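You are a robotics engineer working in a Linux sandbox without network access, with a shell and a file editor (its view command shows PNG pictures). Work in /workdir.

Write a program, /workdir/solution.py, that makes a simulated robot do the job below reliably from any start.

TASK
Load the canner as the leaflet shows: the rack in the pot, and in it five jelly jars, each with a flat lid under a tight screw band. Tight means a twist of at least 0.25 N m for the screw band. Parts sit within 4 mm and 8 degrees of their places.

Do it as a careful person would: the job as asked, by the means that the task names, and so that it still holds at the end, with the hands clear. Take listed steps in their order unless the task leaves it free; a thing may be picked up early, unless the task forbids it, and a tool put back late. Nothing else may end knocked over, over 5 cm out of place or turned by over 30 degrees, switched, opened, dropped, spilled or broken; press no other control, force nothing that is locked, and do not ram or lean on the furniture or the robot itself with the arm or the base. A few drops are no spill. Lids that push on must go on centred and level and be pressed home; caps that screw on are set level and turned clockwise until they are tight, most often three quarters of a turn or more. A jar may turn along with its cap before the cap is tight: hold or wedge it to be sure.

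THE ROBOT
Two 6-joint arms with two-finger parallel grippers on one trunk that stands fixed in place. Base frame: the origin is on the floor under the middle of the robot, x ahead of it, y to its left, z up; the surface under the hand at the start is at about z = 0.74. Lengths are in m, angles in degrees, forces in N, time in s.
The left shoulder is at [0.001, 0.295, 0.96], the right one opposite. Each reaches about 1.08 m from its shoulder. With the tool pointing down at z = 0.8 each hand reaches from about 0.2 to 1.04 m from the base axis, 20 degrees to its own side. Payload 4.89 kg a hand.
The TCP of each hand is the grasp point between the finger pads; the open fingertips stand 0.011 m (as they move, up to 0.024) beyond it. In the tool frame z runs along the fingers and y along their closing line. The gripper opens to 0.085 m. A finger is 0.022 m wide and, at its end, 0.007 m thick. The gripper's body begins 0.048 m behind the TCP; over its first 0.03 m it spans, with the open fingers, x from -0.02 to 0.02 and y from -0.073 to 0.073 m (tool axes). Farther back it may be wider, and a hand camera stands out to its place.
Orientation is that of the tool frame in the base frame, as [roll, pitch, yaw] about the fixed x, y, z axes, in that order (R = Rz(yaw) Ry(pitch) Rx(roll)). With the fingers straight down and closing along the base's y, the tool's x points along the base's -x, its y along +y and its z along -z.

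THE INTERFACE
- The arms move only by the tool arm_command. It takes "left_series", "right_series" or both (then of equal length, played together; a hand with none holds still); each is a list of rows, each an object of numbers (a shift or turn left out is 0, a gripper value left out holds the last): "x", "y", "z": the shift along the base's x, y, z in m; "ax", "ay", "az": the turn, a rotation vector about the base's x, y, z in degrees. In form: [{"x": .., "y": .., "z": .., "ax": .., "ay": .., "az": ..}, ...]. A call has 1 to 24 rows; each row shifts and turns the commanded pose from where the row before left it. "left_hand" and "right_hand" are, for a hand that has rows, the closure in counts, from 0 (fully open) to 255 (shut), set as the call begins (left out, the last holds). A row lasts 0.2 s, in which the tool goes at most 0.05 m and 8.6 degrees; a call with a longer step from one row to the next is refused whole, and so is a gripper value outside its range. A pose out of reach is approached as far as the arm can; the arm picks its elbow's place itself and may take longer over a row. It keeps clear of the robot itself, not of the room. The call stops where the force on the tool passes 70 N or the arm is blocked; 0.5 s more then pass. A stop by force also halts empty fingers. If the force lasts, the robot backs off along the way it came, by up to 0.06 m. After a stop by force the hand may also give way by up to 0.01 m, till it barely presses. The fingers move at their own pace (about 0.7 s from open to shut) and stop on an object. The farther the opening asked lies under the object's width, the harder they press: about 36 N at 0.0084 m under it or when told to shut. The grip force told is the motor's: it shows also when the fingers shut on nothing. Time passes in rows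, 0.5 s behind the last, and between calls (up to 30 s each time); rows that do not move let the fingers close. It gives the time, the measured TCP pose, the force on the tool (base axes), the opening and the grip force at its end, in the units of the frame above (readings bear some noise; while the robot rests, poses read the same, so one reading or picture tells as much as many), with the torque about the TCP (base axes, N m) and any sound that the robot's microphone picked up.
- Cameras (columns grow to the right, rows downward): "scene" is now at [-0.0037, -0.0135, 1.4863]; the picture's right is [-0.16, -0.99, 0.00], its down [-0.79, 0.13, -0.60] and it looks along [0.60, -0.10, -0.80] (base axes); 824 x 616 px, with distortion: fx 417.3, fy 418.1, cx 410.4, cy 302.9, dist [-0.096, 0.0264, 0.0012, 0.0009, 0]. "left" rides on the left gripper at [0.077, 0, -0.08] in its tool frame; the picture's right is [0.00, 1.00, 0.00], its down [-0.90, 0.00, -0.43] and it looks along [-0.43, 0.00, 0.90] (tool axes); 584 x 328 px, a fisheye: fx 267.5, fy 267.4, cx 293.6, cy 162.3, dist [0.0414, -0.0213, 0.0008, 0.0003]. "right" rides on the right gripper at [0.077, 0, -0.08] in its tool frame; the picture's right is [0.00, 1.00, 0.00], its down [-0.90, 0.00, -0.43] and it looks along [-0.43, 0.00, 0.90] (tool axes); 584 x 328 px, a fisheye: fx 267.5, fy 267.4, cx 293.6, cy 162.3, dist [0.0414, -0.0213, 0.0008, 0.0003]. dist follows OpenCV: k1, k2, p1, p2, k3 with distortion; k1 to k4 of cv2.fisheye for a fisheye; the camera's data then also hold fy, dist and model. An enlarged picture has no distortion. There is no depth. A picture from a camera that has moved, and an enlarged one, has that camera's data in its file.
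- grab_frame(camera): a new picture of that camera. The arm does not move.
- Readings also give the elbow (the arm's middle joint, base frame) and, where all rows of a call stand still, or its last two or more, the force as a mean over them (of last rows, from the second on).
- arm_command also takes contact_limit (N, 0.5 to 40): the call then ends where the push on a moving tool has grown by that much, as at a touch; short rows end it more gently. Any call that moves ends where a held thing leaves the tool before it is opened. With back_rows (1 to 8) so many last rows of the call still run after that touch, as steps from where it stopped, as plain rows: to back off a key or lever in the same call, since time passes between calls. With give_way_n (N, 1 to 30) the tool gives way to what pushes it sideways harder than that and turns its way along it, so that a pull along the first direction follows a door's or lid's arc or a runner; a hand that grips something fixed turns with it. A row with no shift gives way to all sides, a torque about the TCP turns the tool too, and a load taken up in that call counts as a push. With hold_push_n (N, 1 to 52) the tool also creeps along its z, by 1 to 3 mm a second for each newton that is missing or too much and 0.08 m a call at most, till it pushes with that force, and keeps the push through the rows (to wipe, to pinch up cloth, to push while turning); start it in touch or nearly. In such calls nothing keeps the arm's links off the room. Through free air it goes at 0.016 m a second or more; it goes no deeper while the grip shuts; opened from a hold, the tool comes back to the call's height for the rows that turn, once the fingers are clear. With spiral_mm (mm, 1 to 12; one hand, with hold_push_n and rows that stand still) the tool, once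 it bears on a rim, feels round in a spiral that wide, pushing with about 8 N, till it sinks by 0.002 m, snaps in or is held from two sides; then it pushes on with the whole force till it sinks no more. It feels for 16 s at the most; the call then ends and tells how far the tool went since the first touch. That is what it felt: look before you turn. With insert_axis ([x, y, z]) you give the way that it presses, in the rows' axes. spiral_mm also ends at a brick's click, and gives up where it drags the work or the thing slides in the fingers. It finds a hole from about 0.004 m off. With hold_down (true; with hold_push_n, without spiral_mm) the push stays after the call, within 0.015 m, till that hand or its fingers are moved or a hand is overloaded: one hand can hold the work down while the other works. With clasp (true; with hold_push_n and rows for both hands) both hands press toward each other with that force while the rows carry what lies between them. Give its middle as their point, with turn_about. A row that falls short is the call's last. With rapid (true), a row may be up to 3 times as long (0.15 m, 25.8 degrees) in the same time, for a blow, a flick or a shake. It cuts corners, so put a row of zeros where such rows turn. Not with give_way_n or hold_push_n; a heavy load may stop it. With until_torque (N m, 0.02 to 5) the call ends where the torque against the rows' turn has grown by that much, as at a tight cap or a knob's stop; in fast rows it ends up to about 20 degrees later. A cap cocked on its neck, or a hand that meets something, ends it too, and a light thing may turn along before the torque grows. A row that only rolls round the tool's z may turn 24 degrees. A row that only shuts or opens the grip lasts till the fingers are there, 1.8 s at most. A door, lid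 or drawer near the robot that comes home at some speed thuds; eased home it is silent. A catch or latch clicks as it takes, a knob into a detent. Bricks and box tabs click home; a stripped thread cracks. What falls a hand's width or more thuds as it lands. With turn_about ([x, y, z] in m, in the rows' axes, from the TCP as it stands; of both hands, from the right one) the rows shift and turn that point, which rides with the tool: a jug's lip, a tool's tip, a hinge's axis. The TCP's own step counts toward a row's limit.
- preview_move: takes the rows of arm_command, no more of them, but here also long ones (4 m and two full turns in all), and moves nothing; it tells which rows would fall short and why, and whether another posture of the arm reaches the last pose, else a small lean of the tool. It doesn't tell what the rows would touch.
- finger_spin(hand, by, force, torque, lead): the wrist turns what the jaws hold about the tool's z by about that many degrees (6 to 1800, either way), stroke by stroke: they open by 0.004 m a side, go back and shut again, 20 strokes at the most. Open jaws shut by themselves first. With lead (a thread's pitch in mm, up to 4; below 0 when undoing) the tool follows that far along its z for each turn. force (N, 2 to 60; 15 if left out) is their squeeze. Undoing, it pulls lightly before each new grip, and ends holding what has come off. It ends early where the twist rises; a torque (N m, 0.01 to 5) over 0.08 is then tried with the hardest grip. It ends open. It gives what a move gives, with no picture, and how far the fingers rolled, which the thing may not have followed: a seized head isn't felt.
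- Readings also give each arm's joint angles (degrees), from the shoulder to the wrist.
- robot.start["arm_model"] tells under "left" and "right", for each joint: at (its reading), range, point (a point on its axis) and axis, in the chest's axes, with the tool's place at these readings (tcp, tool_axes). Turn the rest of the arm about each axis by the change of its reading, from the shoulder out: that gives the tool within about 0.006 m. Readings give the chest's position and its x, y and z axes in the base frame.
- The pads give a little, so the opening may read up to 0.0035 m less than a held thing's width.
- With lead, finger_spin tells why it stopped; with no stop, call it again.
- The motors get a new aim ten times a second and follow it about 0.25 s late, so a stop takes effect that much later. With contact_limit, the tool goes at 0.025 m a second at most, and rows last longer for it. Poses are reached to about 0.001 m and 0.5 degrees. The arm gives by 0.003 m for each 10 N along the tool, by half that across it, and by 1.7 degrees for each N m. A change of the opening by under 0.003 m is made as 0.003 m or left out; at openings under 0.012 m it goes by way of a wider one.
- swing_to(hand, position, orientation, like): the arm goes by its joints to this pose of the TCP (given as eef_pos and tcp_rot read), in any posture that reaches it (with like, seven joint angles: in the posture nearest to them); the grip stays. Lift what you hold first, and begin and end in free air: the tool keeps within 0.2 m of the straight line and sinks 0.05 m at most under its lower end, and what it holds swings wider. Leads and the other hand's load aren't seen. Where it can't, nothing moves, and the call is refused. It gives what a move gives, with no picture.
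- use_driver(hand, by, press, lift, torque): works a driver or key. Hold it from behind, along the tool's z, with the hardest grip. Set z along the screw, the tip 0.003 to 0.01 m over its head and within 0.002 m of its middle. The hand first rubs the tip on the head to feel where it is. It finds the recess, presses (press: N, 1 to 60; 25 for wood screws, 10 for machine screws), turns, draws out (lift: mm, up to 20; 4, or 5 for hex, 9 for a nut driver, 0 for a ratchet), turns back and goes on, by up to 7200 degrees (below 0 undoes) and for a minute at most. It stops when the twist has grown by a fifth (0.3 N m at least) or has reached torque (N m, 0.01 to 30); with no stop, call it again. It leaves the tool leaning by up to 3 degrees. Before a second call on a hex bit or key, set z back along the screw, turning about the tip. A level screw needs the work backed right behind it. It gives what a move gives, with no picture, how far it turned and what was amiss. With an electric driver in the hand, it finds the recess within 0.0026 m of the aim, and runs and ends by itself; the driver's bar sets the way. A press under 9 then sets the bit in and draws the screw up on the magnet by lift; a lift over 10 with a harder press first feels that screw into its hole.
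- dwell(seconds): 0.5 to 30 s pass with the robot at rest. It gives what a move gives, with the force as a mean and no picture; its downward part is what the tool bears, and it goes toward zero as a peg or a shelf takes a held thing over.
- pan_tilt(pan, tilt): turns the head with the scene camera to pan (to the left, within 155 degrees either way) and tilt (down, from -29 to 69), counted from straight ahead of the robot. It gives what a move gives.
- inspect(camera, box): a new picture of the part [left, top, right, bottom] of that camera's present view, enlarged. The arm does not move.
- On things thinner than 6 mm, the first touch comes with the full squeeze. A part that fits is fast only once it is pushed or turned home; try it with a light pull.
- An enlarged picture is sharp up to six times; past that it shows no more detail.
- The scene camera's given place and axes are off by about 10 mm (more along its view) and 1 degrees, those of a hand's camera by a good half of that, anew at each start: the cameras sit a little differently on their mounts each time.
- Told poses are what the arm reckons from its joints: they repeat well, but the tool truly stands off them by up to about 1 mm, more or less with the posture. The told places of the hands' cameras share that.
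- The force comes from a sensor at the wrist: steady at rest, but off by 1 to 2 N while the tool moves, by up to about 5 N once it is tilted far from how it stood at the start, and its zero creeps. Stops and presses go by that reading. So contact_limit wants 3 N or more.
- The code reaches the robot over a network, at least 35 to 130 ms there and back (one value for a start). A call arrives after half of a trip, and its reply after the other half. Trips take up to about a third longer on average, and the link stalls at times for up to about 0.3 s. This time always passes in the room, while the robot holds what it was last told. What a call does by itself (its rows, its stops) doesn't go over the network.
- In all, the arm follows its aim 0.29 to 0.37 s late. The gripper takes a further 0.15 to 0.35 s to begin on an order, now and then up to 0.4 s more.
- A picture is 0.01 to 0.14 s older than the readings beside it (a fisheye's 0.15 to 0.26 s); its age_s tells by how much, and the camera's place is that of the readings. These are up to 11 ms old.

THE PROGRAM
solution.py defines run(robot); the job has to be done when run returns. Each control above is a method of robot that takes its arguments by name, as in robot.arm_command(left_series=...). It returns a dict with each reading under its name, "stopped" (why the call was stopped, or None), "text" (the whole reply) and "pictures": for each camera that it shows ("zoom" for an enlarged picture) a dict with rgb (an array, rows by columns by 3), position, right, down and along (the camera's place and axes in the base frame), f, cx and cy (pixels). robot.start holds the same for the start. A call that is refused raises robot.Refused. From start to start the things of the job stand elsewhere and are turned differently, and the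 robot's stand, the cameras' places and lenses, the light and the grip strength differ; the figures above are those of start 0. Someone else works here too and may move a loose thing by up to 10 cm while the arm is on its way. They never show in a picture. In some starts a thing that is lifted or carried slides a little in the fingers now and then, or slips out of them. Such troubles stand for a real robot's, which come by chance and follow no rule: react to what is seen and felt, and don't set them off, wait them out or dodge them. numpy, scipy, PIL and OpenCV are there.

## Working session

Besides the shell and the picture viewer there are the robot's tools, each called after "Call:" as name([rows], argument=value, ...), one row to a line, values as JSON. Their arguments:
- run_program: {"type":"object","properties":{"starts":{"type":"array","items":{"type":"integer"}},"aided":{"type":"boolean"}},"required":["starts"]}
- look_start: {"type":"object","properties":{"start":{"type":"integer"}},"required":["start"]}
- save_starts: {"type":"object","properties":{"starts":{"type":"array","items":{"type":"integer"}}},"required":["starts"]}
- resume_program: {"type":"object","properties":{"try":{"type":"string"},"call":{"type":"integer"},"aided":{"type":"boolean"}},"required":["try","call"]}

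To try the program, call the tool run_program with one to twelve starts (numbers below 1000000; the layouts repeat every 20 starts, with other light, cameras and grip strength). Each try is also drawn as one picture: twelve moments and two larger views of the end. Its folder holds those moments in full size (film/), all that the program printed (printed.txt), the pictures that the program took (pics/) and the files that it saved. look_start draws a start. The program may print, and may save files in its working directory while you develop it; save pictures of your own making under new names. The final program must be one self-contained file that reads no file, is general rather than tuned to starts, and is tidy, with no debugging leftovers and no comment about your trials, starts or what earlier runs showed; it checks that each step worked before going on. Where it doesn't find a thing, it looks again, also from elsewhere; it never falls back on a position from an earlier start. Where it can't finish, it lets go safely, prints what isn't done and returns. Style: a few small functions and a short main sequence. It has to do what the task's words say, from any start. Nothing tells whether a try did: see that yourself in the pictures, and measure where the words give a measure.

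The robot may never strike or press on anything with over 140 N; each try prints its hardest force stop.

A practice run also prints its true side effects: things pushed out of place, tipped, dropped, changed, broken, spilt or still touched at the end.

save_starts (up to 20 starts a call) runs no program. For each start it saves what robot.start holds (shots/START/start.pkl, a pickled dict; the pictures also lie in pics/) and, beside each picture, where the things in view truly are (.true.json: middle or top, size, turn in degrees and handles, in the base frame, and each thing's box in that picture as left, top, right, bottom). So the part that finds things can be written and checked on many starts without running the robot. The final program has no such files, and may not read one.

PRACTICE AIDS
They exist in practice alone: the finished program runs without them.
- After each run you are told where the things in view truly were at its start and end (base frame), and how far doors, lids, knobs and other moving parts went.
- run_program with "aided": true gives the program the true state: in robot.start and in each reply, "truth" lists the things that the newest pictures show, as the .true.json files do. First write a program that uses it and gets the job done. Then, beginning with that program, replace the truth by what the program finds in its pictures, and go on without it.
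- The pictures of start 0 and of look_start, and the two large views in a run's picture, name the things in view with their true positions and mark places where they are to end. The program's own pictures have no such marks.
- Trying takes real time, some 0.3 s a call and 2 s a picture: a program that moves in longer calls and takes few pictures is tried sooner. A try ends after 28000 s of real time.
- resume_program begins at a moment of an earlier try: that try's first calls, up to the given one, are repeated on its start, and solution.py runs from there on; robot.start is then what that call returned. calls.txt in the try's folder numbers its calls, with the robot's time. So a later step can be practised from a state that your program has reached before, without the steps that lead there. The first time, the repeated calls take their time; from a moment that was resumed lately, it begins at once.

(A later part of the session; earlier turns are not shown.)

```bash
cd /workdir; for s in 1 15; do grep -n -B14 -A12 "slipped out" runs/024_start$s/log.txt | cut -c1-230; echo ======; done | head -120
```

```text
702- 474  663.4 l 2  [0.7768, 0.0584, 0.8734] d [0.1 0.  0.1] [-180.0, 0.1, 109.5] F [-0.7, 1.0, -0.3] T [-0.15, -0.09, 0.01] w 0.041 0.1   
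703- 475 PIC left grab screw_on/run_down/STATE
704-   TRUE jar [0.778, 0.059, 0.793] y32 t0 | lid [0.778, 0.059, 0.833] y-178 t0 | band [0.778, 0.059, 0.828] y175 t0 | pot [0.806, -0.011, 0.79] y-87 t0 | rack [0.805, -0.012, 0.814] y165 t0 REL 143
705-  # plan capped jar 3 [-72.   0.]
706- 476  664.7 l 3  [0.7764, 0.0584, 0.925] d [-0.4  0.   0. ] [-180.0, 0.1, 109.5] F [-0.8, 0.4, 0.7] T [-0.06, -0.1, 0.0] w 0.041 0.0   
707- 477  666.4 l 2 {'hand': 52} [0.7775, 0.0602, 0.9251] d [ 0.5 -0.5  0.1] [-180.0, 0.1, 108.0] F [-0.1, 0.6, -0.2] T [-0.08, -0.01, 0.01] w 0.0675 0.0   
708- 478 PIC left insp tighten_bands/screw_on/resettle
709-     fit lid  [0.7779 0.058  0.834 ] sup 0.91 spot [1.53] err(away,side,z) [ 0.9 -0.4  0. ] tilt 0
710-  # banded [0.9661]
711- 479  667.7 l 3 {'hand': 52} [0.7779, 0.0583, 0.8607] d [-0.   0.3 -0.3] [-180.0, 0.1, 108.0] F [-1.1, 0.6, 0.2] T [-0.09, -0.14, 0.0] w 0.0675 0.1   
712- 480  669.4 l 5 {'contact_limit': 4} [0.7778, 0.058, 0.8423] d [-0.1 -0.  -0.2] [-180.0, 0.1, 108.0] F [-0.2, 0.9, 0.1] T [-0.11, -0.02, 0.03] w 0.0675 0.0   
713- 481  670.6 l 1 {'hand': 118} [0.7778, 0.0579, 0.8426] d [ 0.  -0.1  0.3] [-180.0, 0.2, 108.0] F [-0.49, 0.97, 0.38] T [-0.09, -0.08, 0.02] w 0.0593 27.7   
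714- 482  671.9 l 5  [0.7776, 0.0584, 0.9796] d [ -0.2   0.5 -15.4] [179.9, 0.2, 108.0] F [-0.1, 0.8, 0.0] T [-0.11, -0.01, -0.01] w 0.0456 0.0 stopped in row 4 (left hand): the held thing left the tool; the commanded pose is now 
715- 483  673.1 l 1 {'hand': 52} [0.7777, 0.0584, 0.9796] d [0.1 0.  0. ] [-180.0, 0.2, 108.0] F [-0.51, 0.54, -0.51] T [-0.07, -0.05, 0.0] w 0.0675 0.1   
716:  # trouble screw_on the capped jar slipped out
717- 484  676.4 l 13  [0.4497, 0.4193, 1.0995] d [-0.3 -0.7 -0.5] [179.9, -0.1, 179.9] F [0.0, 0.7, 0.1] T [-0.09, 0.01, 0.01] w 0.0679 0.0   
718- 485  680.0 l 14  [0.8051, -0.011, 0.9991] d [-0.1  0.2 -0.9] [-179.8, 0.1, 158.8] F [-0.5, 1.4, 0.0] T [-0.21, -0.06, 0.0] w 0.0679 0.0   
719- 486 PIC left grab screw_on_again/survey/look_from
720-     fit pot {'window': 0.015} [ 0.805 -0.012  0.841] sup 0.57 spot [1.84] err(away,side,z) [-0.6 -1.2  0.5] tilt 0
721-     handles 93.0 err 0
722-     fit rack [ 0.8049 -0.0138  0.754 ] -105.1 107 err [-0.1 -1.8  0. ] -0.1
723- 487  685.2 l 22  [0.7779, 0.0588, 0.9259] d [ 0.8 -0.3  0.9] [179.7, 0.1, -37.1] F [-0.9, 0.2, 0.5] T [-0.01, -0.13, 0.02] w 0.0675 0.1   
724- 488 PIC left insp screw_on/run_down/look_from
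725-     fit lid  [0.7738 0.0604 0.834 ] sup 0.93 spot [1.84] err(away,side,z) [0.6 1.1 0. ] tilt 0
726-  # banded [0.9262]
727- 489  686.5 l 3 {'hand': 133} [0.7736, 0.0601, 0.8697] d [-0.2 -0.3 -0.6] [-179.6, 0.1, -37.2] F [0.0, 0.3, 0.1] T [-0.04, 0.0, 0.03] w 0.041 0.0   
728- 490  688.0 l 4 {'contact_limit': 4} [0.7738, 0.0602, 0.8583] d [-0.  -0.2  3. ] [179.8, 0.2, -37.2] F [-0.1, 0.6, 1.5] T [-0.06, -0.08, 0.03] w 0.041 0.1 stopped in row 4 (left hand): the force on the tool changed by as much 
======
572- 375  480.7 r 2  [0.7647, -0.2115, 0.8726] d [ 0.1  0.  -0.7] [179.9, -0.4, 124.0] F [-0.5, -0.2, -0.2] T [0.05, -0.05, 0.0] w 0.0375 0.1 stopped in row 2 (right hand): the held thing left the tool; the commanded pose is now t
573- 376 PIC right grab screw_on/run_down/STATE
574-   TRUE jar [0.765, -0.212, 0.793] y12 t0 | lid [0.765, -0.212, 0.833] y170 t0 | pot [0.744, -0.139, 0.79] y-90 t0 | rack [0.744, -0.138, 0.814] y-165 t0 
575-  # plan capped jar 0 [-59.   0.]
576- 377  482.1 r 3  [0.7645, -0.2117, 0.9254] d [-0.2 -0.2  0.4] [179.9, -0.4, 124.0] F [-0.2, -0.7, -0.3] T [0.11, -0.04, 0.01] w 0.0405 0.1   
577- 378  483.1 r 2 {'hand': 52} [0.7643, -0.2125, 0.9243] d [ 0.5  0.1 -0.7] [-179.7, 0.0, 120.7] F [-0.3, 0.0, 0.1] T [0.02, -0.03, -0.01] w 0.0675 0.1   
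578- 379 PIC right insp tighten_bands/screw_on/resettle
579-     fit lid  [ 0.7648 -0.2111  0.834 ] sup 1.00 spot [1.96] err(away,side,z) [-0.9  0.4  0. ] tilt 0
580-  # banded [0.8347]
581- 380  484.5 r 3 {'hand': 52} [0.7646, -0.2112, 0.8612] d [-0.2 -0.1  0.2] [179.8, 0.3, 120.7] F [-0.8, -0.7, 0.5] T [0.11, -0.1, 0.01] w 0.0675 0.0   
582- 381  486.1 r 5 {'contact_limit': 4} [0.7643, -0.2114, 0.8424] d [-0.5 -0.3 -0.1] [179.9, 0.3, 121.2] F [-0.4, -0.1, 0.1] T [0.02, -0.06, 0.03] w 0.0675 0.1   
583- 382  487.4 r 1 {'hand': 118} [0.7643, -0.2115, 0.8427] d [ 0.  -0.1  0.3] [179.9, 0.3, 121.2] F [-0.2, -0.28, 0.61] T [-0.01, 0.01, 0.03] w 0.0583 26.0   
584- 383  489.0 r 5  [0.7646, -0.2107, 0.996] d [0.3 0.8 1. ] [-179.9, 0.0, 121.3] F [0.1, 0.3, -0.1] T [-0.05, 0.01, 0.0] w 0.0456 0.1 stopped in row 5 (right hand): the held thing left the tool; the commanded pose is now the mea
585- 384  490.5 r 1 {'hand': 52} [0.7647, -0.2107, 0.9955] d [ 0.1  0.  -0.5] [-179.9, 0.0, 121.3] F [-0.28, -0.11, -0.01] T [-0.01, -0.07, -0.01] w 0.0675 0.0   
586:  # trouble screw_on the capped jar slipped out
587- 385  493.2 r 10  [0.4499, -0.4204, 1.1] d [-0.1 -0.4  0. ] [179.9, 0.0, 179.8] F [0.3, 0.1, -0.4] T [0.0, 0.07, 0.01] w 0.0675 0.1   
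588- 386  496.2 r 11  [0.7415, -0.1383, 0.9997] d [-0.5  0.2 -0.3] [-179.7, 0.0, -167.9] F [-0.5, 0.0, 0.1] T [0.01, -0.06, 0.02] w 0.0675 0.0   
589- 387 PIC right grab screw_on_again/survey/look_from
590-     fit pot {'window': 0.015} [ 0.7428 -0.1387  0.841 ] sup 0.56 spot [1.4] err(away,side,z) [-1.   0.6  0.5] tilt 0
591-     handles 91.0 err 1
592-     fit rack [ 0.7436 -0.1371  0.754 ] -73.9 106 err [-0.4  0.9  0. ] 0.1
593- 388  501.2 r 21  [0.7659, -0.2129, 0.9258] d [ 0.6 -0.8  0.8] [179.7, 0.1, -14.0] F [0.1, 0.2, -0.2] T [-0.02, 0.02, -0.01] w 0.0675 0.0   
594- 389 PIC right insp screw_on/run_down/look_from
595-     fit lid  [ 0.7637 -0.2121  0.834 ] sup 1.00 spot [1.4] err(away,side,z) [0.3 0.1 0. ] tilt 0
596-  # banded [0.8942]
597- 390  502.5 r 3 {'hand': 133} [0.7637, -0.212, 0.8706] d [0.  0.1 0.3] [-179.9, -0.1, -14.1] F [0.1, -0.1, -0.7] T [0.03, 0.03, 0.0] w 0.0405 0.0   
598- 391  504.2 r 5 {'contact_limit': 4} [0.7639, -0.2117, 0.8589] d [0.2 0.4 3.6] [-179.9, -0.1, -14.1] F [-0.5, -0.3, 0.5] T [0.05, -0.03, -0.01] w 0.0405 0.1 stopped in row 5 (right hand): the force on the tool changed by as mu
--
868- 580  797.5 r 2  [0.6776, -0.1803, 0.8728] d [-0.5 -0.2 -0.5] [-180.0, 0.1, 118.5] F [-0.2, 0.3, -0.3] T [-0.05, -0.01, -0.02] w 0.0405 0.1   
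869- 581 PIC right grab screw_on/run_down/STATE
870-   TRUE jar [0.678, -0.18, 0.793] y135 t0 | lid [0.678, -0.18, 0.833] y154 t0 | band [0.678, -0.18, 0.828] y-106 t0 | pot [0.744, -0.139, 0.79] y-90 t0 | rack [0.744, -0.138, 0.814] y-165 t0 REL 119
871-  # plan capped jar 4 [-130.    0.]
872- 582  798.8 r 3  [0.678, -0.1802, 0.9253] d [0.4 0.1 0.3] [-180.0, 0.1, 118.5] F [-0.4, -0.3, -0.2] T [0.05, -0.03, 0.01] w 0.0405 0.0   
873- 583  801.5 r 10 {'hand': 52} [0.679, -0.1796, 0.9252] d [ 0.4 -0.1  0.2] [179.7, 0.1, 49.5] F [-0.6, -0.6, -0.7] T [0.1, -0.06, -0.01] w 0.0683 0.1   
874- 584 PIC right insp tighten_bands/screw_on/resettle
875-     fit lid  [ 0.6775 -0.1798  0.834 ] sup 1.00 spot [1.4] err(away,side,z) [ 0.1 -0.5  0. ] tilt 0
876-  # banded [0.8434]
877- 585  802.8 r 3 {'hand': 52} [0.6774, -0.1801, 0.861] d [-0.1 -0.3  0. ] [-179.7, -0.1, 49.6] F [-0.3, 0.0, 0.1] T [0.03, -0.02, 0.0] w 0.0683 0.0   
878- 586  804.5 r 5 {'contact_limit': 4} [0.6774, -0.1792, 0.8424] d [-0.1  0.6 -0.1] [179.6, 0.0, 49.6] F [-0.1, 0.0, 0.6] T [0.04, -0.01, 0.02] w 0.0683 0.0   
879- 587  805.8 r 1 {'hand': 118} [0.6774, -0.1792, 0.8427] d [0.  0.  0.3] [179.6, 0.0, 49.6] F [-0.33, -0.12, 1.02] T [0.02, -0.05, 0.01] w 0.0591 25.3   
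880- 588  807.1 r 5  [0.6771, -0.1792, 0.9955] d [-0.3  0.   0.5] [-179.8, -0.2, 49.6] F [-0.2, -0.4, 0.3] T [0.06, 0.0, -0.01] w 0.0456 0.0 stopped in row 5 (right hand): the held thing left the tool; the commanded pose is now th
881- 589  808.5 r 1 {'hand': 52} [0.677, -0.1793, 0.9953] d [-0.1 -0.1 -0.2] [-179.7, -0.1, 49.6] F [-0.21, -0.5, -0.4] T [0.08, 0.02, 0.0] w 0.0683 0.1   
882:  # trouble screw_on the capped jar slipped out
883- 590  812.8 r 18  [0.4497, -0.4205, 1.1008] d [-0.3 -0.5  0.8] [179.7, -0.3, 179.9] F [0.3, -0.1, 0.0] T [0.0, 0.06, -0.01] w 0.0683 0.0   
884- 591  815.7 r 11  [0.742, -0.1385, 0.9991] d [-0.8  0.2 -0.9] [-179.7, 0.2, -168.1] F [-0.7, -0.3, -0.4] T [0.05, -0.09, 0.01] w 0.0683 0.0   
885- 592 PIC right grab screw_on_again/survey/look_from
886-     fit pot {'window': 0.015} [ 0.7432 -0.1388  0.841 ] sup 0.51 spot [1.53] err(away,side,z) [-0.7  0.5  0.5] tilt 0
887-     handles 91.0 err 1
888-     fit rack [ 0.743  -0.1367  0.754 ] -74.1 107 err [-1.   0.3  0. ] 0.9
889- 593  820.7 r 21  [0.6787, -0.1808, 0.9258] d [ 0.5 -0.6  0.8] [179.9, 0.1, -10.5] F [0.3, 0.2, 0.0] T [-0.01, 0.07, 0.01] w 0.0683 0.1   
890- 594 PIC right insp screw_on/run_down/look_from
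891-     fit lid  [ 0.6774 -0.1787  0.834 ] sup 1.00 spot [1.53] err(away,side,z) [ 1.6 -0.2  0. ] tilt 0
892-  # banded [0.8784]
893- 595  822.0 r 3 {'hand': 133} [0.6772, -0.1783, 0.8703] d [-0.2  0.4  0. ] [179.9, 0.0, -10.1] F [-0.2, -0.4, 0.3] T [0.06, -0.01, 0.02] w 0.0405 0.1   
894- 596  823.7 r 5 {'contact_limit': 4} [0.6774, -0.1782, 0.8586] d [-0.   0.5  3.3] [180.0, 0.0, -10.1] F [-0.3, -0.1, 1.5] T [0.01, 0.0, 0.02] w 0.0405 0.2 stopped in row 5 (right hand): the force on the tool changed by as much
======
```

```bash
cd /workdir; ls runs/024_start1 | grep -v pkl; sed -n 480,486p runs/024_start1/calls.txt | cut -c1-400; cat runs/024_start1/printed.txt | head -30; for s in 1 15 5 7; do echo start $s; grep -A1 -E "\{'hand': 118\}" runs/024_start$s/log.txt | grep -v '^--' | sed -E 's/ d \[[^]]*\]//; s/ T \[[^]]*\]//' | cut -c1-150; done | head -90
```

```text
calls.txt
film
film.png
log.txt
pics
printed.txt
solution.py
480 669.4 s arm_command
481 670.6 s arm_command
482 671.9 s arm_command
483 673.1 s arm_command
484 676.4 s arm_command
485 680.0 s arm_command
486 680.0 s grab_frame
Done: rack into the pot
Done: jars into the rack
Done: lids onto the jars
Done: bands onto the lids
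Done: bands tight
Done: rack checked
start 1
 340  444.2 r 1 {'hand': 118} [0.784, -0.088, 0.8434] [179.8, 0.2, 80.2] F [0.2, 1.0, 0.65] w 0.0581 27.8   
 341  445.9 r 5  [0.7835, -0.088, 0.9942] [-179.7, 0.3, 80.2] F [-0.4, 0.6, -2.8] w 0.0581 27.6   
 346  459.2 l 1 {'hand': 118} [0.5957, 0.002, 0.9942] [179.9, 75.0, 153.2] F [-0.11, -0.56, -0.1] w 0.0577 27.5   
 347  460.4 r 24 {'until_torque': 0.34, 'turn_about': [-0.0014000000000000679, 0.0013, 0.0]} [0.6015, -0.0012, 1.0455] [-179.8, 0.2, -46.8] F [-0.3, 1
 389  524.9 r 1 {'hand': 118} [0.8707, -0.0555, 0.8429] [179.8, 7.9, 155.5] F [-1.12, 0.58, 0.51] w 0.0585 28.1   
 390  526.6 r 5  [0.8708, -0.0558, 0.9949] [179.9, 7.9, 155.4] F [-0.3, 0.4, -2.5] w 0.0585 27.8   
 394  537.4 l 1 {'hand': 118} [0.5959, 0.0022, 0.9939] [180.0, 74.9, 153.7] F [0.3, 1.29, -0.24] w 0.0573 27.8   
 395  538.8 r 24 {'until_torque': 0.34, 'turn_about': [-0.0022999999999999687, 0.0009, 0.0]} [0.6019, -0.0021, 1.0473] [180.0, 7.9, -47.1] F [-0.1, 0.
 435  599.6 l 1 {'hand': 118} [0.8636, 0.037, 0.843] [-179.9, 8.0, -162.2] F [-0.34, 0.22, 0.26] w 0.0585 27.4   
 436  601.3 l 5  [0.8629, 0.0372, 0.9951] [-179.9, 7.9, -162.2] F [-0.5, 0.7, -3.2] w 0.0585 27.7   
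 440  611.7 r 1 {'hand': 118} [0.5957, -0.0019, 0.9936] [179.7, 75.0, -154.0] F [-0.8, 4.09, -1.38] w 0.0577 28.0   
 441  613.1 l 24 {'until_torque': 0.34, 'turn_about': [-0.0012999999999999678, -0.0013, 0.0]} [0.6016, 0.0014, 1.0473] [179.9, 8.1, 38.7] F [0.1, 1.5,
 481  670.6 l 1 {'hand': 118} [0.7778, 0.0579, 0.8426] [-180.0, 0.2, 108.0] F [-0.49, 0.97, 0.38] w 0.0593 27.7   
 482  671.9 l 5  [0.7776, 0.0584, 0.9796] [179.9, 0.2, 108.0] F [-0.1, 0.8, 0.0] w 0.0456 0.0 stopped in row 4 (left hand): the held thing left the to
 501  699.1 l 1 {'hand': 118} [0.7758, 0.0601, 0.8428] [179.9, -0.2, -87.3] F [-0.2, 0.8, 1.07] w 0.0593 27.6   
 502  700.7 l 5  [0.7751, 0.06, 0.9943] [179.9, -0.2, -87.3] F [-0.3, 0.2, -2.4] w 0.0593 27.3   
 507  713.8 r 1 {'hand': 118} [0.5968, -0.0026, 0.9937] [179.4, 74.8, -154.6] F [-0.37, 2.82, -2.12] w 0.0569 27.3   
 508  716.9 l 24 {'until_torque': 0.34, 'turn_about': [-0.0016000000000000458, 0.0009, 0.0]} [0.601, -0.0007, 1.0467] [-179.5, 0.0, 30.7] F [-0.4, 1.2
 555  790.2 r 1 {'hand': 118} [0.7257, -0.0184, 0.8424] [-179.8, -0.3, -163.8] F [-0.73, 0.98, 1.03] w 0.0589 28.5   
 556  791.9 r 5  [0.7255, -0.0182, 0.9947] [-179.8, -0.3, -163.8] F [-0.7, 1.1, -3.0] w 0.0589 28.2   
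 560  801.8 l 1 {'hand': 118} [0.5965, 0.0019, 0.994] [-178.7, 74.9, 154.7] F [0.7, 0.16, -0.05] w 0.0573 27.5   
 561  802.9 r 24 {'until_torque': 0.34, 'turn_about': [-0.00040000000000006697, 0.0003, 0.0]} [0.6007, -0.0005, 1.0462] [179.7, 0.0, -46.6] F [-0.5, 1
start 15
 382  487.4 r 1 {'hand': 118} [0.7643, -0.2115, 0.8427] [179.9, 0.3, 121.2] F [-0.2, -0.28, 0.61] w 0.0583 26.0   
 383  489.0 r 5  [0.7646, -0.2107, 0.996] [-179.9, 0.0, 121.3] F [0.1, 0.3, -0.1] w 0.0456 0.1 stopped in row 5 (right hand): the held thing left the 
 402  516.5 r 1 {'hand': 118} [0.7634, -0.2115, 0.8431] [-179.6, -0.1, -89.2] F [1.35, 0.31, 0.93] w 0.0583 26.1   
 403  518.2 r 5  [0.7621, -0.2114, 0.9951] [179.8, 0.0, -89.2] F [0.5, 0.3, -3.2] w 0.0583 25.5   
 407  526.5 l 1 {'hand': 118} [0.5966, 0.0021, 0.9946] [180.0, 75.1, 153.7] F [-2.94, -5.1, 1.0] w 0.0572 25.8   
 408  527.8 r 24 {'until_torque': 0.34, 'turn_about': [0.0, -0.0007, 0.0]} [0.6005, -0.0003, 1.0457] [-180.0, 0.0, -47.5] F [0.3, 0.3, -3.3] w 0.0583 
 448  580.7 r 1 {'hand': 118} [0.8223, -0.1388, 0.8422] [-179.9, 0.0, 166.1] F [-1.04, -1.02, 1.35] w 0.0591 25.7   
 449  582.4 r 5  [0.8221, -0.1384, 0.995] [-180.0, 0.0, 166.1] F [0.4, 0.1, -3.1] w 0.0591 25.1   
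 453  592.8 l 1 {'hand': 118} [0.5961, 0.002, 0.9942] [-178.5, 74.9, 155.1] F [-2.63, -4.78, 0.91] w 0.0575 26.3   
 454  594.2 r 24 {'until_torque': 0.34, 'turn_about': [0.00019999999999997797, -0.0002, 0.0]} [0.5997, 0.0002, 1.0465] [179.5, 0.0, -48.0] F [-0.7, 0.
 495  655.4 r 1 {'hand': 118} [0.7696, -0.0648, 0.8429] [179.9, -0.1, 81.6] F [-0.03, -0.13, 0.59] w 0.0589 25.6   
 496  657.1 r 5  [0.7692, -0.0646, 0.9943] [179.9, -0.1, 81.6] F [0.2, 0.7, -2.7] w 0.0589 25.2   
 501  670.4 l 1 {'hand': 118} [0.5967, 0.0031, 0.9933] [179.1, 75.0, 152.7] F [-2.22, -3.75, 1.16] w 0.0572 25.8   
 502  672.1 r 24 {'until_torque': 0.34, 'turn_about': [-0.0016000000000000458, -0.0009, 0.0]} [0.6011, 0.0006, 1.0461] [179.9, 0.1, -52.0] F [-0.6, -0
 542  733.5 r 1 {'hand': 118} [0.6809, -0.0876, 0.842] [179.8, -0.5, 127.2] F [-0.33, -0.16, 0.58] w 0.0583 25.5   
 543  735.1 r 5  [0.6808, -0.0879, 0.9957] [-179.9, -0.1, 127.2] F [0.1, -0.1, -2.8] w 0.0583 26.1   
 548  747.3 l 1 {'hand': 118} [0.5966, 0.0024, 0.994] [179.9, 74.8, 153.7] F [-2.53, -3.89, 1.02] w 0.0575 26.2   
 549  748.7 r 24 {'until_torque': 0.34, 'turn_about': [0.0008000000000000229, -0.001, 0.0]} [0.5992, 0.0007, 1.0467] [179.6, -0.4, -48.8] F [-0.6, -0.
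 587  805.8 r 1 {'hand': 118} [0.6774, -0.1792, 0.8427] [179.6, 0.0, 49.6] F [-0.33, -0.12, 1.02] w 0.0591 25.3   
 588  807.1 r 5  [0.6771, -0.1792, 0.9955] [-179.8, -0.2, 49.6] F [-0.2, -0.4, 0.3] w 0.0456 0.0 stopped in row 5 (right hand): the held thing left th
 607  836.0 r 1 {'hand': 118} [0.6771, -0.1781, 0.8432] [-179.6, 0.1, -130.9] F [0.28, -0.89, 0.41] w 0.0589 25.5   
 608  837.7 r 5  [0.6766, -0.178, 0.9943] [179.6, 0.2, -130.4] F [-0.4, -0.4, -2.9] w 0.0589 25.8   
 612  846.6 l 1 {'hand': 118} [0.5968, 0.0017, 0.9938] [178.4, 75.2, 151.8] F [-2.7, -5.17, 1.06] w 0.0575 26.2   
 613  848.8 r 24 {'until_torque': 0.34, 'turn_about': [0.00019999999999997797, -0.0001, 0.0]} [0.6, -0.0001, 1.0461] [-179.8, 0.1, -52.5] F [-0.1, -0.
start 5
 329  457.8 l 1 {'hand': 118} [0.8007, 0.0105, 0.8431] [-180.0, -0.3, 105.2] F [-0.1, 0.23, 0.93] w 0.0591 25.6   
 330  459.6 l 5  [0.8012, 0.0105, 0.995] [-180.0, -0.3, 105.2] F [0.4, -0.4, -3.1] w 0.0591 25.5   
 334  468.1 r 1 {'hand': 118} [0.5962, -0.0017, 0.9935] [-179.4, 74.9, -152.9] F [-0.65, -0.38, -2.06] w 0.0578 25.9   
 335  469.4 l 24 {'until_torque': 0.34, 'turn_about': [0.0006999999999999229, -0.0006, 0.0]} [0.5998, 0.0001, 1.0464] [180.0, -0.3, 39.1] F [0.8, -0.3
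 375  530.1 l 1 {'hand': 118} [0.842, 0.0915, 0.8432] [179.9, 0.0, -178.8] F [0.44, -0.09, 1.17] w 0.0591 25.8   
 376  531.8 l 5  [0.8419, 0.0909, 0.994] [179.9, -0.1, -178.8] F [-0.5, -0.3, -2.6] w 0.0591 25.6   
 380  542.3 r 1 {'hand': 118} [0.596, -0.0025, 0.9938] [179.6, 75.1, -154.2] F [-0.12, -2.19, -1.83] w 0.0578 26.0   
 381  543.7 l 24 {'until_torque': 0.34, 'turn_about': [-0.0008000000000000229, 0.0001, 0.0]} [0.6006, -0.0, 1.0466] [-179.6, 0.0, 39.9] F [-0.2, 0.6, 
 420  603.3 l 1 {'hand': 118} [0.7835, 0.1597, 0.8435] [179.7, -0.1, 85.2] F [-0.32, 0.25, 0.88] w 0.0591 25.4   
 421  605.0 l 5  [0.7836, 0.1599, 0.9942] [-179.8, 0.0, 85.2] F [0.5, 0.0, -3.5] w 0.0591 25.3   
 425  613.2 r 1 {'hand': 118} [0.5963, -0.0018, 0.9931] [178.6, 75.1, -154.8] F [-0.63, -0.88, -2.01] w 0.0571 25.8   
 426  614.5 l 24 {'until_torque': 0.34, 'turn_about': [0.00029999999999996696, -0.0001, 0.0]} [0.6002, -0.0001, 1.0469] [180.0, 0.0, 38.9] F [0.7, 0.3
 464  671.7 l 1 {'hand': 118} [0.7004, 0.1203, 0.8431] [-180.0, -0.2, 131.0] F [0.6, -0.43, 0.81] w 0.0591 25.9   
 465  673.4 l 5  [0.7008, 0.1206, 0.9948] [-179.9, -0.3, 131.0] F [0.6, -0.2, -2.8] w 0.0591 25.9   
 469  682.5 r 1 {'hand': 118} [0.5957, -0.0025, 0.9936] [179.3, 75.0, -154.4] F [0.13, -2.53, -2.66] w 0.0571 25.2   
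 470  684.0 l 24 {'until_torque': 0.34, 'turn_about': [0.0009000000000000119, 0.0007, 0.0]} [0.5993, -0.0002, 1.0466] [-179.8, -0.1, 39.3] F [-0.2, -0
 510  742.6 l 1 {'hand': 118} [0.7073, 0.0301, 0.8432] [-179.8, -0.3, 69.1] F [1.2, -0.53, 1.38] w 0.0587 25.8   
 511  744.4 l 5  [0.7079, 0.03, 0.9947] [-179.8, -0.3, 69.1] F [0.2, -0.2, -2.8] w 0.0587 25.7   
 515  752.1 r 1 {'hand': 118} [0.5968, -0.002, 0.9938] [178.9, 75.2, -154.7] F [0.16, -1.19, -2.39] w 0.0568 26.0   
 516  753.8 l 24 {'until_torque': 0.34, 'turn_about': [0.00019999999999997797, -0.0003, 0.0]} [0.5996, 0.0003, 1.0465] [179.8, -0.1, 37.9] F [-0.4, -0
start 7
 335  462.9 l 1 {'hand': 118} [0.7852, 0.0139, 0.8428] [-179.7, -0.2, 114.8] F [-0.02, -0.18, 1.16] w 0.058 34.5   
 336  464.6 l 5  [0.7851, 0.0131, 0.9949] [179.9, 0.0, 114.8] F [0.4, -0.7, -2.9] w 0.058 34.4   
 340  473.5 r 1 {'hand': 118} [0.5962, -0.0022, 0.9941] [179.7, 75.0, -153.9] F [1.52, -2.57, -1.48] w 0.0576 34.6   
 341  474.9 l 24 {'until_torque': 0.34, 'turn_about': [0.0008000000000000229, 0.0, 0.0]} [0.5996, -0.0004, 1.0461] [-179.9, -0.2, 38.7] F [0.1, -0.2, 
 381  533.5 l 1 {'hand': 118} [0.8385, 0.0872, 0.8429] [-179.6, 0.0, 171.0] F [0.41, -0.27, 0.67] w 0.0592 34.5   
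 382  535.3 l 5  [0.8384, 0.0868, 0.9949] [179.9, -0.1, 171.0] F [-0.2, 0.0, -3.3] w 0.0592 34.9   
 386  545.6 r 1 {'hand': 118} [0.5967, -0.0017, 0.9935] [179.7, 75.1, -153.9] F [1.7, -2.39, -1.44] w 0.0576 33.9   
 387  547.1 l 24 {'until_torque': 0.34, 'turn_about': [9.999999999998899e-05, -0.0011, 0.0]} [0.6004, 0.0006, 1.0456] [-179.9, 0.3, 39.0] F [0.6, -0.2
 425  604.7 l 1 {'hand': 118} [0.7855, 0.1641, 0.8434] [-179.9, 0.1, 60.9] F [-0.55, 0.34, 0.89] w 0.0588 35.0   
 426  606.6 l 5  [0.7853, 0.1641, 0.9952] [-179.9, 0.1, 60.9] F [0.1, -0.1, -3.3] w 0.0588 35.3   
 430  614.7 r 1 {'hand': 118} [0.5965, -0.0024, 0.9939] [-179.7, 74.8, -153.1] F [1.66, -2.64, -1.45] w 0.0572 35.0   
 431  616.5 l 24 {'until_torque': 0.34, 'turn_about': [9.999999999998899e-05, -0.0002, 0.0]} [0.6005, -0.0, 1.0456] [179.8, 0.2, 36.0] F [0.3, -0.4, -
 469  672.3 l 1 {'hand': 118} [0.696, 0.1357, 0.8427] [180.0, -0.1, 141.9] F [0.42, 0.39, 0.49] w 0.0592 35.2   
 470  674.1 l 5  [0.6957, 0.1356, 0.9947] [-179.9, -0.2, 141.9] F [-0.3, -0.4, -3.5] w 0.0592 34.5   
 474  683.6 r 1 {'hand': 118} [0.5958, -0.0021, 0.9936] [-178.7, 75.0, -152.4] F [1.57, -2.04, -1.5] w 0.0576 34.7   
 475  685.1 l 24 {'until_torque': 0.34, 'turn_about': [9.999999999998899e-05, -0.0006, 0.0]} [0.6002, 0.0006, 1.0468] [179.9, -0.1, 37.5] F [-0.5, -0.
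 521  767.4 l 1 {'hand': 118} [0.6968, 0.0425, 0.8435] [-180.0, 0.2, -159.8] F [0.14, 0.4, 0.79] w 0.0584 34.8   
 522  769.1 l 5  [0.6968, 0.0424, 0.9942] [179.9, 0.1, -159.8] F [0.0, 0.4, -2.9] w 0.0584 35.1   
 526  780.0 r 1 {'hand': 118} [0.5965, -0.0021, 0.9939] [179.9, 74.7, -153.4] F [1.31, -2.66, -1.46] w 0.0576 35.0   
 527  781.5 l 24 {'until_torque': 0.34, 'turn_about': [-0.0006000000000000449, -0.0003, 0.0]} [0.6009, 0.0002, 1.0465] [-180.0, 0.2, 38.8] F [-0.8, -0
```

```bash
cd /workdir; cat dev/l8.py; python3 dev/l8.py runs/024_start*; grep -h "# twist" runs/024_start1/log.txt | cut -c1-330; cat dev/x4.py
```

```text
import re,sys
for run in sys.argv[1:]:
    print('==',run); L=open(f'{run}/log.txt').read().split('\n')
    for i,l in enumerate(L):
        if 'until_torque' in l:
            rel=lambda r:[re.search(r'REL (-?\d+)',x)[1] for x in r if 'REL' in x]
            h=[x.split('height')[1] for x in L[:i] if '# height' in x][-2:]
            prev=[x for x in L[:i] if re.match(r'\s*\d+\s+[\d.]+ '+l.split()[2]+' ',x)][-1]
            g=lambda x:(re.search(r'\] \[([^]]*)\] F',x)[1],re.search(r' T \[([^]]*)\]',x)[1].split(',')[2],re.search(r' w ([\d.]+ [\d.]+)',x)[1])
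            print(l.split()[0],l.split()[2],'before',rel(L[:i])[-1:],'after',rel(L[i:])[:2],g(prev)[:2],'->',g(l),re.search(r'row \d+',l)[0] if 'row' in l else None,h[-1])
== runs/024_start1
347 r before ['-82'] after ['140', '4'] ('-179.9, 0.2, -43.9', ' 0.02') -> ('-179.8, 0.2, -46.8', ' -0.12', '0.0581 27.4') row 3  2.2 left 0.4 twist 0.13
395 r before ['4'] after ['0', '1'] ('-179.8, 8.0, -43.7', ' 0.01') -> ('180.0, 7.9, -47.1', ' -0.17', '0.0585 28.2') row 3  2.1 left 0.9 twist -0.02
441 l before ['49'] after ['44', '45'] ('179.7, 8.2, 43.7', ' 0.02') -> ('179.9, 8.1, 38.7', ' -0.04', '0.0585 28.3') row 4  1.7 left 0.3 twist 0.15
508 l before ['143'] after ['138', '139'] ('-180.0, 0.0, 43.8', ' 0.0') -> ('-179.5, 0.0, 30.7', ' -0.35', '0.0585 27.8') row 9  0.0 left -0.2 twist 0.13
561 r before ['-176'] after ['-179', '-178'] ('179.7, 0.0, -43.3', ' 0.01') -> ('179.7, 0.0, -46.6', ' -0.11', '0.0589 27.4') row 3  1.0 left 0.6 twist 0.01
== runs/024_start10
== runs/024_start15
408 r before ['-149'] after ['2', '-139'] ('-180.0, 0.0, -43.3', ' 0.0') -> ('-180.0, 0.0, -47.5', ' -0.27', '0.0583 24.9') row 4  0.6 left 0.1 twist 0.13
454 r before ['-139'] after ['-143', '-143'] ('179.7, 0.0, -43.8', ' 0.0') -> ('179.5, 0.0, -48.0', ' -0.25', '0.0591 26.2') row 4  1.9 left 0.2 twist 0.13
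502 r before ['161'] after ['157', '158'] ('-179.7, 0.2, -43.5', ' 0.01') -> ('179.9, 0.1, -52.0', ' -0.23', '0.0581 25.6') row 6  1.6 left -0.3 twist 0.04
549 r before ['-13'] after ['-17', '-17'] ('179.9, -0.4, -43.7', ' 0.01') -> ('179.6, -0.4, -48.8', ' -0.23', '0.0583 25.9') row 4  1.9 left -0.1 twist 0.0
613 r before ['118'] after ['115', '115'] ('-179.8, 0.1, -43.6', ' 0.01') -> ('-179.8, 0.1, -52.5', ' -0.06', '0.0583 25.9') row 5  0.3 left -0.2 twist 0.1
== runs/024_start17
332 r before ['41'] after ['38', '-99'] ('-179.8, 7.8, -43.2', ' 0.0') -> ('180.0, 8.0, -59.1', ' -0.2', '0.0581 21.5') row 9  2.2 left 0.4 twist 0.13
378 l before ['-99'] after ['-102', '-103'] ('-179.9, 8.2, 43.7', ' 0.0') -> ('179.8, 7.8, 39.1', ' 0.03', '0.0588 21.6') row 3  2.2 left 0.0 twist 0.08
425 r before ['-14'] after ['-19', '-19'] ('-179.9, 0.3, -43.4', ' 0.0') -> ('-179.9, 0.4, -56.2', ' -0.21', '0.0581 21.6') row 8  2.1 left -0.1 twist 0.12
== runs/024_start5
335 l before ['84'] after ['66', '-68'] ('179.9, -0.2, 43.4', ' 0.0') -> ('180.0, -0.3, 39.1', ' -0.24', '0.0591 25.8') row 4  1.9 left 0.3 twist 0.14
381 l before ['-68'] after ['-71', '-71'] ('-179.7, -0.2, 43.8', ' 0.0') -> ('-179.6, 0.0, 39.9', ' -0.09', '0.0591 25.4') row 3  1.7 left -0.2 twist 0.12
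426 l before ['74'] after ['70', '71'] ('-179.9, 0.0, 43.3', ' -0.01') -> ('180.0, 0.0, 38.9', ' -0.36', '0.0587 25.7') row 4  1.8 left 0.1 twist 0.15
470 l before ['-84'] after ['-88', '-88'] ('179.9, -0.1, 43.3', ' -0.01') -> ('-179.8, -0.1, 39.3', ' -0.09', '0.0591 25.3') row 3  1.9 left 0.4 twist 0.0
516 l before ['-10'] after ['-13', '-13'] ('179.7, -0.1, 43.9', ' -0.01') -> ('179.8, -0.1, 37.9', ' -0.1', '0.0584 25.7') row 4  1.8 left 0.0 twist 0.12
== runs/024_start7
341 l before ['-176'] after ['-180', '-180'] ('-179.9, -0.2, 43.6', ' 0.01') -> ('-179.9, -0.2, 38.7', ' -0.12', '0.058 35.2') row 4  1.5 left -0.3 twist -0.01
387 l before ['-180'] after ['1', '108'] ('-180.0, 0.3, 43.4', ' 0.0') -> ('-179.9, 0.3, 39.0', ' 0.03', '0.0592 35.0') row 3  1.6 left -0.2 twist 0.11
431 l before ['108'] after ['104', '104'] ('179.8, 0.0, 43.4', ' -0.01') -> ('179.8, 0.2, 36.0', ' -0.01', '0.0584 35.0') row 4  2.5 left -0.3 twist 0.13
475 l before ['-117'] after ['-121', '-122'] ('179.9, -0.2, 43.5', ' -0.01') -> ('179.9, -0.1, 37.5', ' 0.09', '0.0592 34.5') row 4  1.4 left -0.3 twist 0.1
527 l before ['100'] after ['96', '96'] ('179.9, 0.2, 43.3', ' 0.01') -> ('-180.0, 0.2, 38.8', ' 0.06', '0.0584 34.4') row 3  1.0 left -0.2 twist 0.11
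  # twist stopped in row 3 (right hand): the torque grew by the amount asked; the commanded pose is now the measured one [-0.14 -0.25 -0.12]
  # twist stopped in row 3 (right hand): the torque grew by the amount asked; the commanded pose is now the measured one [-0.08 -0.21 -0.17]
  # twist stopped in row 4 (left hand): the torque grew by the amount asked; the commanded pose is now the measured one [-0.04  0.16 -0.04]
  # twist stopped in row 9 (left hand): the torque grew by the amount asked; the commanded pose is now the measured one [-0.06  0.15 -0.35]
  # twist stopped in row 3 (right hand): the torque grew by the amount asked; the commanded pose is now the measured one [-0.23 -0.05 -0.11]


def TWIST(arm, holder):
    STATE(arm, MEETING)
    P('   holder', holder.reading('joint angles'), holder.reading('elbow'))
    about = list(map(float, (MEETING - arm.tcp) * [1, 1, 0]))
    arm.robot.grab_frame(camera='scene')
    arm.send([np.array([0, 0, 0, 0, 0, -1.5])] * 24, until_torque=TIGHT, turn_about=about)
    P(arm.reply['text'][:900])
    STATE(arm, MEETING)
    for k in range(3):
        arm.send([np.array([0, 0, 0, 0, 0, -1.5])] * 2, turn_about=about)
        P('    holder T', arm.reply[holder.side + '_wrist_torque'], arm.reply[holder.side + '_force'])
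    STATE(arm, MEETING)


def experiment(robot):
    robot.start = dict(robot.dwell(seconds=0.5)); robot.start['pictures'] = {}
    arm, holder = Arm(robot, 'left'), Arm(robot, 'right')
    arm.jaws(0.070); arm.rise(); near = arm.tcp
    holder.park()
    canner = Canner(); canner.pot = np.array([0.617, -0.112, 0.841])
    calibrate(arm, np.array([0.617, -0.112, 0.754]))
    canner.survey(arm)
    number = min(range(5), key=lambda n: apart(canner.seat(n, BAND), near))
    run_down(arm, canner, number)
    tighten(arm, holder, canner, number)
    STATE(arm, near)
```

```bash
cd /workdir; grep -n -B6 -A16 "until_torque" runs/023_start0/log.txt | cut -c1-420; grep -n -B3 -A12 "until_torque" runs/022_start0/log.txt | cut -c1-300 | head -40
```

```text
62-  47  179.4 r 4  [0.5962, -0.0014, 0.994] d [-0.2  0.4  0. ] [179.4, 75.0, -154.1] F [-0.1, 2.4, -3.7] T [0.1, -0.39, -0.3] w 0.0852 0.1   
63-  48  180.9 r 1 {'hand': 118} [0.5962, -0.0016, 0.994] d [ 0.  -0.2  0. ] [179.3, 75.0, -154.2] F [0.11, 2.12, -3.62] T [0.13, -0.26, -0.26] w 0.0573 35.9   
64-  49 PIC left grab twist/TWIST/STATE
65-   TRUE jar [0.602, 0.001, 0.996] y-162 t1 | lid [0.601, 0.0, 1.036] y-99 t1 | band [0.601, 0.001, 1.032] y-162 t1 | pot [0.617, -0.112, 0.79] y-86 t0 | rack [0.617, -0.112, 0.814] y-86 t0 REL 0
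66-   holder [ 26.7  33.8   0.  120.4 229.2  90.2   0.2] [ 0.268  -0.3083  1.3129]
67-  50 PIC scene grab tighten/twist/TWIST
68:  51  182.9 l 24 {'until_torque': 0.4, 'turn_about': [-0.00040000000000006697, -0.0003, -0.0]} [0.6004, -0.0003, 1.0463] d [ 0.  -0.6 -0.3] [-180.0, 0.0, 38.4] F [0.3, -0.1, -2.9] T [0.03, 0.14, 0.13] w 0.0591 36.1 stopped in row 4 (left hand): the torque grew by the amount asked; the commanded pose is now the mea  
69-clock: 182.9
70-left_eef_pos: [0.6004, -0.0003, 1.0463]
71-left_tcp_rot: [-180.0, 0.0, 38.4]
72-left_force: [0.3, -0.1, -2.9]
73-left_wrist_torque: [0.03, 0.14, 0.13]
74-left_width: 0.0591
75-left_gripper_force: 36.1
76-left_joint angles: [26.6, 25.5, 0.0, 72.6, 98.0, 90.0, -115.0]
77-left_elbow: [0.2209, 0.332, 1.3429]
78-right_eef_pos: [0.5964, -0.0015, 0.9939]
79-right_tcp_rot: [179.2, 74.9, -155.3]
80-right_force: [0.2, 2.2, -3.3]
81-right_wrist_torque: [0.15, -0.47, -0.42]
82-right_width: 0.0573
83-right_gripper_force: 35.6
84-right_joint angles: [27.2, 33.9, 0.0, 120.2, 228.9, 91.6, 0.6]
```

```bash
cd /workdir; sed -n 85,115p runs/023_start0/log.txt | cut -c1-300; grep -n -E "TRUE|until_torque|l [0-9]+ \{'turn" runs/022_start0/log.txt | cut -c1-260 | tail -20
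```

```text
right_elbow: [0.2671, -0.3061, 1.3129]
left joints allow a turn about the tool's z of: [60.0, -290.0]
chest position: [0.0001, -0.0001, 0.9598]
chest axes: [[1.0, 0.0, -0.0001], [0.0, 1.0, 0.0001], [0.0001, -0.0001, 1.0]]
head pan, tilt: [-9.3, 52.9]
stopped in row 4 (left hand): the torque grew by the amount asked; the commanded pose is now 
  52 PIC left grab twist/TWIST/STATE
   TRUE jar [0.602, 0.001, 0.996] y-163 t0 | lid [0.602, 0.0, 1.036] y-101 t0 | band [0.602, 0.001, 1.032] y-166 t0 | pot [0.617, -0.112, 0.79] y-86 t0 | rack [0.617, -0.112, 0.814] y-86 t0 REL -3
  53  184.4 l 2 {'turn_about': [-0.00040000000000006697, -0.0003, -0.0]} [0.6006, -0.0005, 1.0463] d [ 0.2 -0.2  0. ] [-180.0, 0.1, 36.2] F [-0.2, -0.7, -2.9] T [0.06, 0.03, 0.69] w 0.0591 35.6   
    holder T [0.05, -0.38, -1.01] [0.5, 3.1, -3.3]
  54  185.5 l 2 {'turn_about': [-0.00040000000000006697, -0.0003, -0.0]} [0.6007, -0.0002, 1.0464] d [0.1 0.3 0.1] [-179.9, 0.1, 32.8] F [-0.2, 0.0, -2.3] T [-0.01, -0.02, 0.56] w 0.0591 35.7   
    holder T [0.14, -0.4, -0.93] [0.2, 2.8, -3.7]
  55  186.6 l 2 {'turn_about': [-0.00040000000000006697, -0.0003, -0.0]} [0.6008, 0.0001, 1.0464] d [0.1 0.3 0. ] [-179.9, 0.2, 29.9] F [-0.3, -0.2, -2.6] T [0.05, 0.02, 0.46] w 0.0591 35.6   
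    holder T [0.11, -0.39, -0.8] [0.4, 2.6, -3.7]
  56 PIC left grab twist/TWIST/STATE
   TRUE jar [0.602, 0.001, 0.996] y-164 t0 | lid [0.602, 0.0, 1.036] y-102 t0 | band [0.602, 0.001, 1.031] y-169 t0 | pot [0.617, -0.112, 0.79] y-86 t0 | rack [0.617, -0.112, 0.814] y-86 t0 REL -5
  57  188.0 r 1 {'hand': 1} [0.5963, -0.0013, 0.9938] d [ 0.1  0.3 -0.2] [179.1, 74.9, -155.2] F [0.22, 2.79, -3.75] T [0.09, -0.38, -0.34] w 0.0852 0.0   
  58  189.3 r 3  [0.5357, -0.0319, 1.0127] d [-0.3  0.1  0.6] [179.1, 74.9, -155.3] F [0.7, 2.6, -4.1] T [0.13, -0.42, -0.27] w 0.0852 0.0   
  59  192.4 r 11  [0.4493, -0.4202, 1.0997] d [-0.7 -0.2 -0.3] [179.7, 0.1, -179.5] F [0.3, 0.3, -0.2] T [-0.04, 0.05, 0.01] w 0.0852 0.1   
  60  194.1 l 5  [0.5569, -0.1641, 0.9947] d [-0.5 -0.9 -0.3] [-179.9, -0.1, 55.4] F [0.0, 0.0, -2.3] T [0.01, 0.02, 0.01] w 0.0591 36.1   
  61 PIC left insp experiment/tighten/set_down
     fit capped jar {'window': 0.006, 'free_height': True} [ 0.5576 -0.1638  0.9873] sup 0.87 spot [1.69] err(away,side,z) [ 0.9  0.2 -0.7] tilt 1
  # in hand [ 0.7  0.3 -0.9]
  62 PIC left grab experiment/tighten/set_down
     fit pot  [ 0.6168 -0.1126  0.841 ] sup 0.33 spot [1.69] err(away,side,z) [ 0.3 -0.6  0.5] tilt 0
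     fit rack [ 0.6175 -0.1128  0.754 ] 4.1 135 err [ 0.5 -0.8  0. ] 0.1
  63  196.0 l 4  [0.5575, -0.1628, 0.8775] d [0.4 0.4 0.1] [-179.9, -0.1, 55.3] F [0.2, 0.2, -2.1] T [-0.03, 0.03, 0.03] w 0.0591 36.1   
  64  199.4 l 15 {'contact_limit': 4} [0.5572, -0.1631, 0.8438] d [0.1 0.1 6.4] [179.7, -0.3, 55.3] F [0.1, -0.2, -1.7] T [0.05, 0.04, 0.02] w 0.0591 35.4 stopped in row 14 (left hand): the force on the tool changed by as much as was asked; the commanded   
  # left [0.1 0.1 0.4]
  65  200.7 l 1 {'hand': 52} [0.5572, -0.1632, 0.8438] d [ 0.  -0.1  0. ] [179.7, -0.3, 55.3] F [0.08, -0.09, 0.15] T [0.06, 0.02, 0.03] w 0.0681 0.0   
  66  202.0 l 3  [0.557, -0.1629, 0.9249] d [-0.2  0.3 -0.1] [-180.0, -0.1, 55.3] F [0.0, -0.3, -0.1] T [0.06, -0.01, 0.01] w 0.0681 0.1   
45:  35  154.5 l 4 {'turn_about': [-0.016199999999999992, -0.014399999999999996, -0.0]} [0.5744, -0.149, 0.8592] d [ 1.2 -1.4  0. ] [179.0, -0.7, 125.9] F [-1.23, 5.79, 55.82] T [-0.17, -0.15, 0.1] w 0.0 26.0   
47:  36  156.0 l 4 {'turn_about': [-0.01739999999999997, -0.013000000000000012, -0.0]} [0.5757, -0.1504, 0.8593] d [ 1.3 -1.4  0.1] [179.0, -0.6, 121.0] F [-0.25, 4.64, 55.6] T [-0.07, -0.16, 0.13] w 0.0 25.6   
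50:   TRUE jar [0.558, -0.161, 0.793] y-140 t0 | lid [0.558, -0.161, 0.833] y-76 t0 | band [0.558, -0.161, 0.828] y-141 t0 | pot [0.617, -0.112, 0.79] y-86 t0 | rack [0.617, -0.113, 0.814] y-86 t0 REL -1
55:   TRUE jar [0.558, -0.163, 0.793] y-140 t0 | lid [0.558, -0.163, 0.833] y-77 t0 | band [0.558, -0.163, 0.828] y-142 t0 | pot [0.617, -0.112, 0.79] y-86 t0 | rack [0.617, -0.113, 0.814] y-86 t0 REL -2
67:   TRUE jar [0.557, -0.163, 0.793] y-140 t1 | lid [0.557, -0.163, 0.833] y-77 t1 | band [0.557, -0.162, 0.829] y-142 t1 | pot [0.617, -0.112, 0.79] y-86 t0 | rack [0.617, -0.113, 0.814] y-86 t0 REL -2
68:  50  169.5 l 4 {'turn_about': [0.015800000000000036, -0.012700000000000017, -0.0]} [0.5423, -0.15, 0.8589] d [ 0.1  0.3 -0.1] [-179.9, -1.1, 135.5] F [-3.2, -2.35, 56.31] T [0.14, 0.17, 0.08] w 0.0 25.9   
70:  51  171.0 l 4 {'turn_about': [0.015700000000000047, -0.013000000000000012, -0.0]} [0.5429, -0.1491, 0.8588] d [ 0.6  0.9 -0.1] [-179.7, -0.9, 130.5] F [-4.04, -4.06, 56.16] T [0.09, 0.31, 0.06] w 0.0 25.9   
73:   TRUE jar [0.558, -0.162, 0.793] y-142 t1 | lid [0.558, -0.162, 0.833] y-79 t1 | band [0.557, -0.161, 0.829] y-144 t1 | pot [0.617, -0.112, 0.79] y-86 t0 | rack [0.617, -0.113, 0.814] y-86 t0 REL -2
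74:  53  172.6 l 4 {'turn_about': [0.015100000000000002, -0.013899999999999996, -0.0]} [0.5432, -0.1482, 0.8589] d [0.3 0.9 0.1] [-179.7, -0.9, 125.7] F [-5.1, -4.55, 56.47] T [0.08, 0.26, 0.06] w 0.0 25.7   
76:  54  174.1 l 4 {'turn_about': [0.014800000000000035, -0.014800000000000008, -0.0]} [0.5444, -0.1478, 0.8587] d [ 1.2  0.4 -0.2] [180.0, -1.0, 120.5] F [-5.81, -5.76, 56.1] T [0.14, 0.21, 0.08] w 0.0 26.4   
79:   TRUE jar [0.559, -0.161, 0.793] y-146 t1 | lid [0.559, -0.161, 0.833] y-83 t1 | band [0.558, -0.161, 0.829] y-148 t1 | pot [0.617, -0.112, 0.79] y-86 t0 | rack [0.618, -0.113, 0.814] y-86 t0 REL -2
84:   TRUE jar [0.56, -0.161, 0.793] y-148 t0 | lid [0.56, -0.161, 0.833] y-85 t0 | band [0.56, -0.161, 0.828] y-150 t0 | pot [0.617, -0.112, 0.79] y-86 t0 | rack [0.619, -0.112, 0.814] y-86 t0 REL -2
99:   TRUE jar [0.559, -0.16, 0.793] y-149 t0 | lid [0.56, -0.161, 0.833] y-86 t0 | band [0.559, -0.16, 0.828] y-151 t0 | pot [0.617, -0.112, 0.79] y-86 t0 | rack [0.619, -0.112, 0.814] y-86 t0 REL -2
100:  71  191.3 l 4 {'turn_about': [0.010800000000000032, -0.008700000000000013, -0.0]} [0.5497, -0.1518, 0.8596] d [ 0.5  0.5 -0.1] [179.9, -1.1, 136.0] F [-0.63, -0.84, 7.27] T [0.02, 0.01, 0.01] w 0.0219 0.0   
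102:  72  192.8 l 4 {'turn_about': [0.010300000000000087, -0.009200000000000014, -0.0]} [0.5509, -0.1512, 0.8598] d [1.2 0.6 0.2] [-180.0, -0.9, 130.8] F [0.19, -0.78, 6.73] T [0.03, 0.01, 0.02] w 0.0219 0.0   
105:   TRUE jar [0.559, -0.161, 0.793] y-158 t0 | lid [0.56, -0.161, 0.833] y-95 t0 | band [0.559, -0.161, 0.828] y-160 t0 | pot [0.617, -0.112, 0.79] y-86 t0 | rack [0.619, -0.112, 0.814] y-86 t0 REL -2
106:  74  194.4 l 4 {'turn_about': [0.009100000000000108, -0.009800000000000003, -0.0]} [0.5518, -0.1502, 0.8597] d [ 0.9  1.  -0.1] [179.8, -0.9, 125.8] F [-0.54, -0.07, 6.86] T [0.08, 0.09, 0.03] w 0.0219 0.7   
108:  75  195.9 l 4 {'turn_about': [0.008200000000000096, -0.010800000000000004, -0.0]} [0.5526, -0.1497, 0.8598] d [0.8 0.5 0.1] [179.9, -0.8, 120.8] F [-0.92, -0.71, 6.98] T [0.04, 0.02, 0.04] w 0.0219 0.2   
111:   TRUE jar [0.559, -0.16, 0.793] y-168 t0 | lid [0.56, -0.161, 0.833] y-104 t0 | band [0.559, -0.16, 0.828] y-170 t0 | pot [0.617, -0.112, 0.79] y-86 t0 | rack [0.619, -0.112, 0.814] y-86 t0 REL -2
115:   TRUE jar [0.559, -0.16, 0.793] y-168 t0 | lid [0.56, -0.161, 0.833] y-104 t0 | band [0.559, -0.16, 0.828] y-170 t0 | pot [0.617, -0.112, 0.79] y-86 t0 | rack [0.619, -0.112, 0.814] y-86 t0 REL -2
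```

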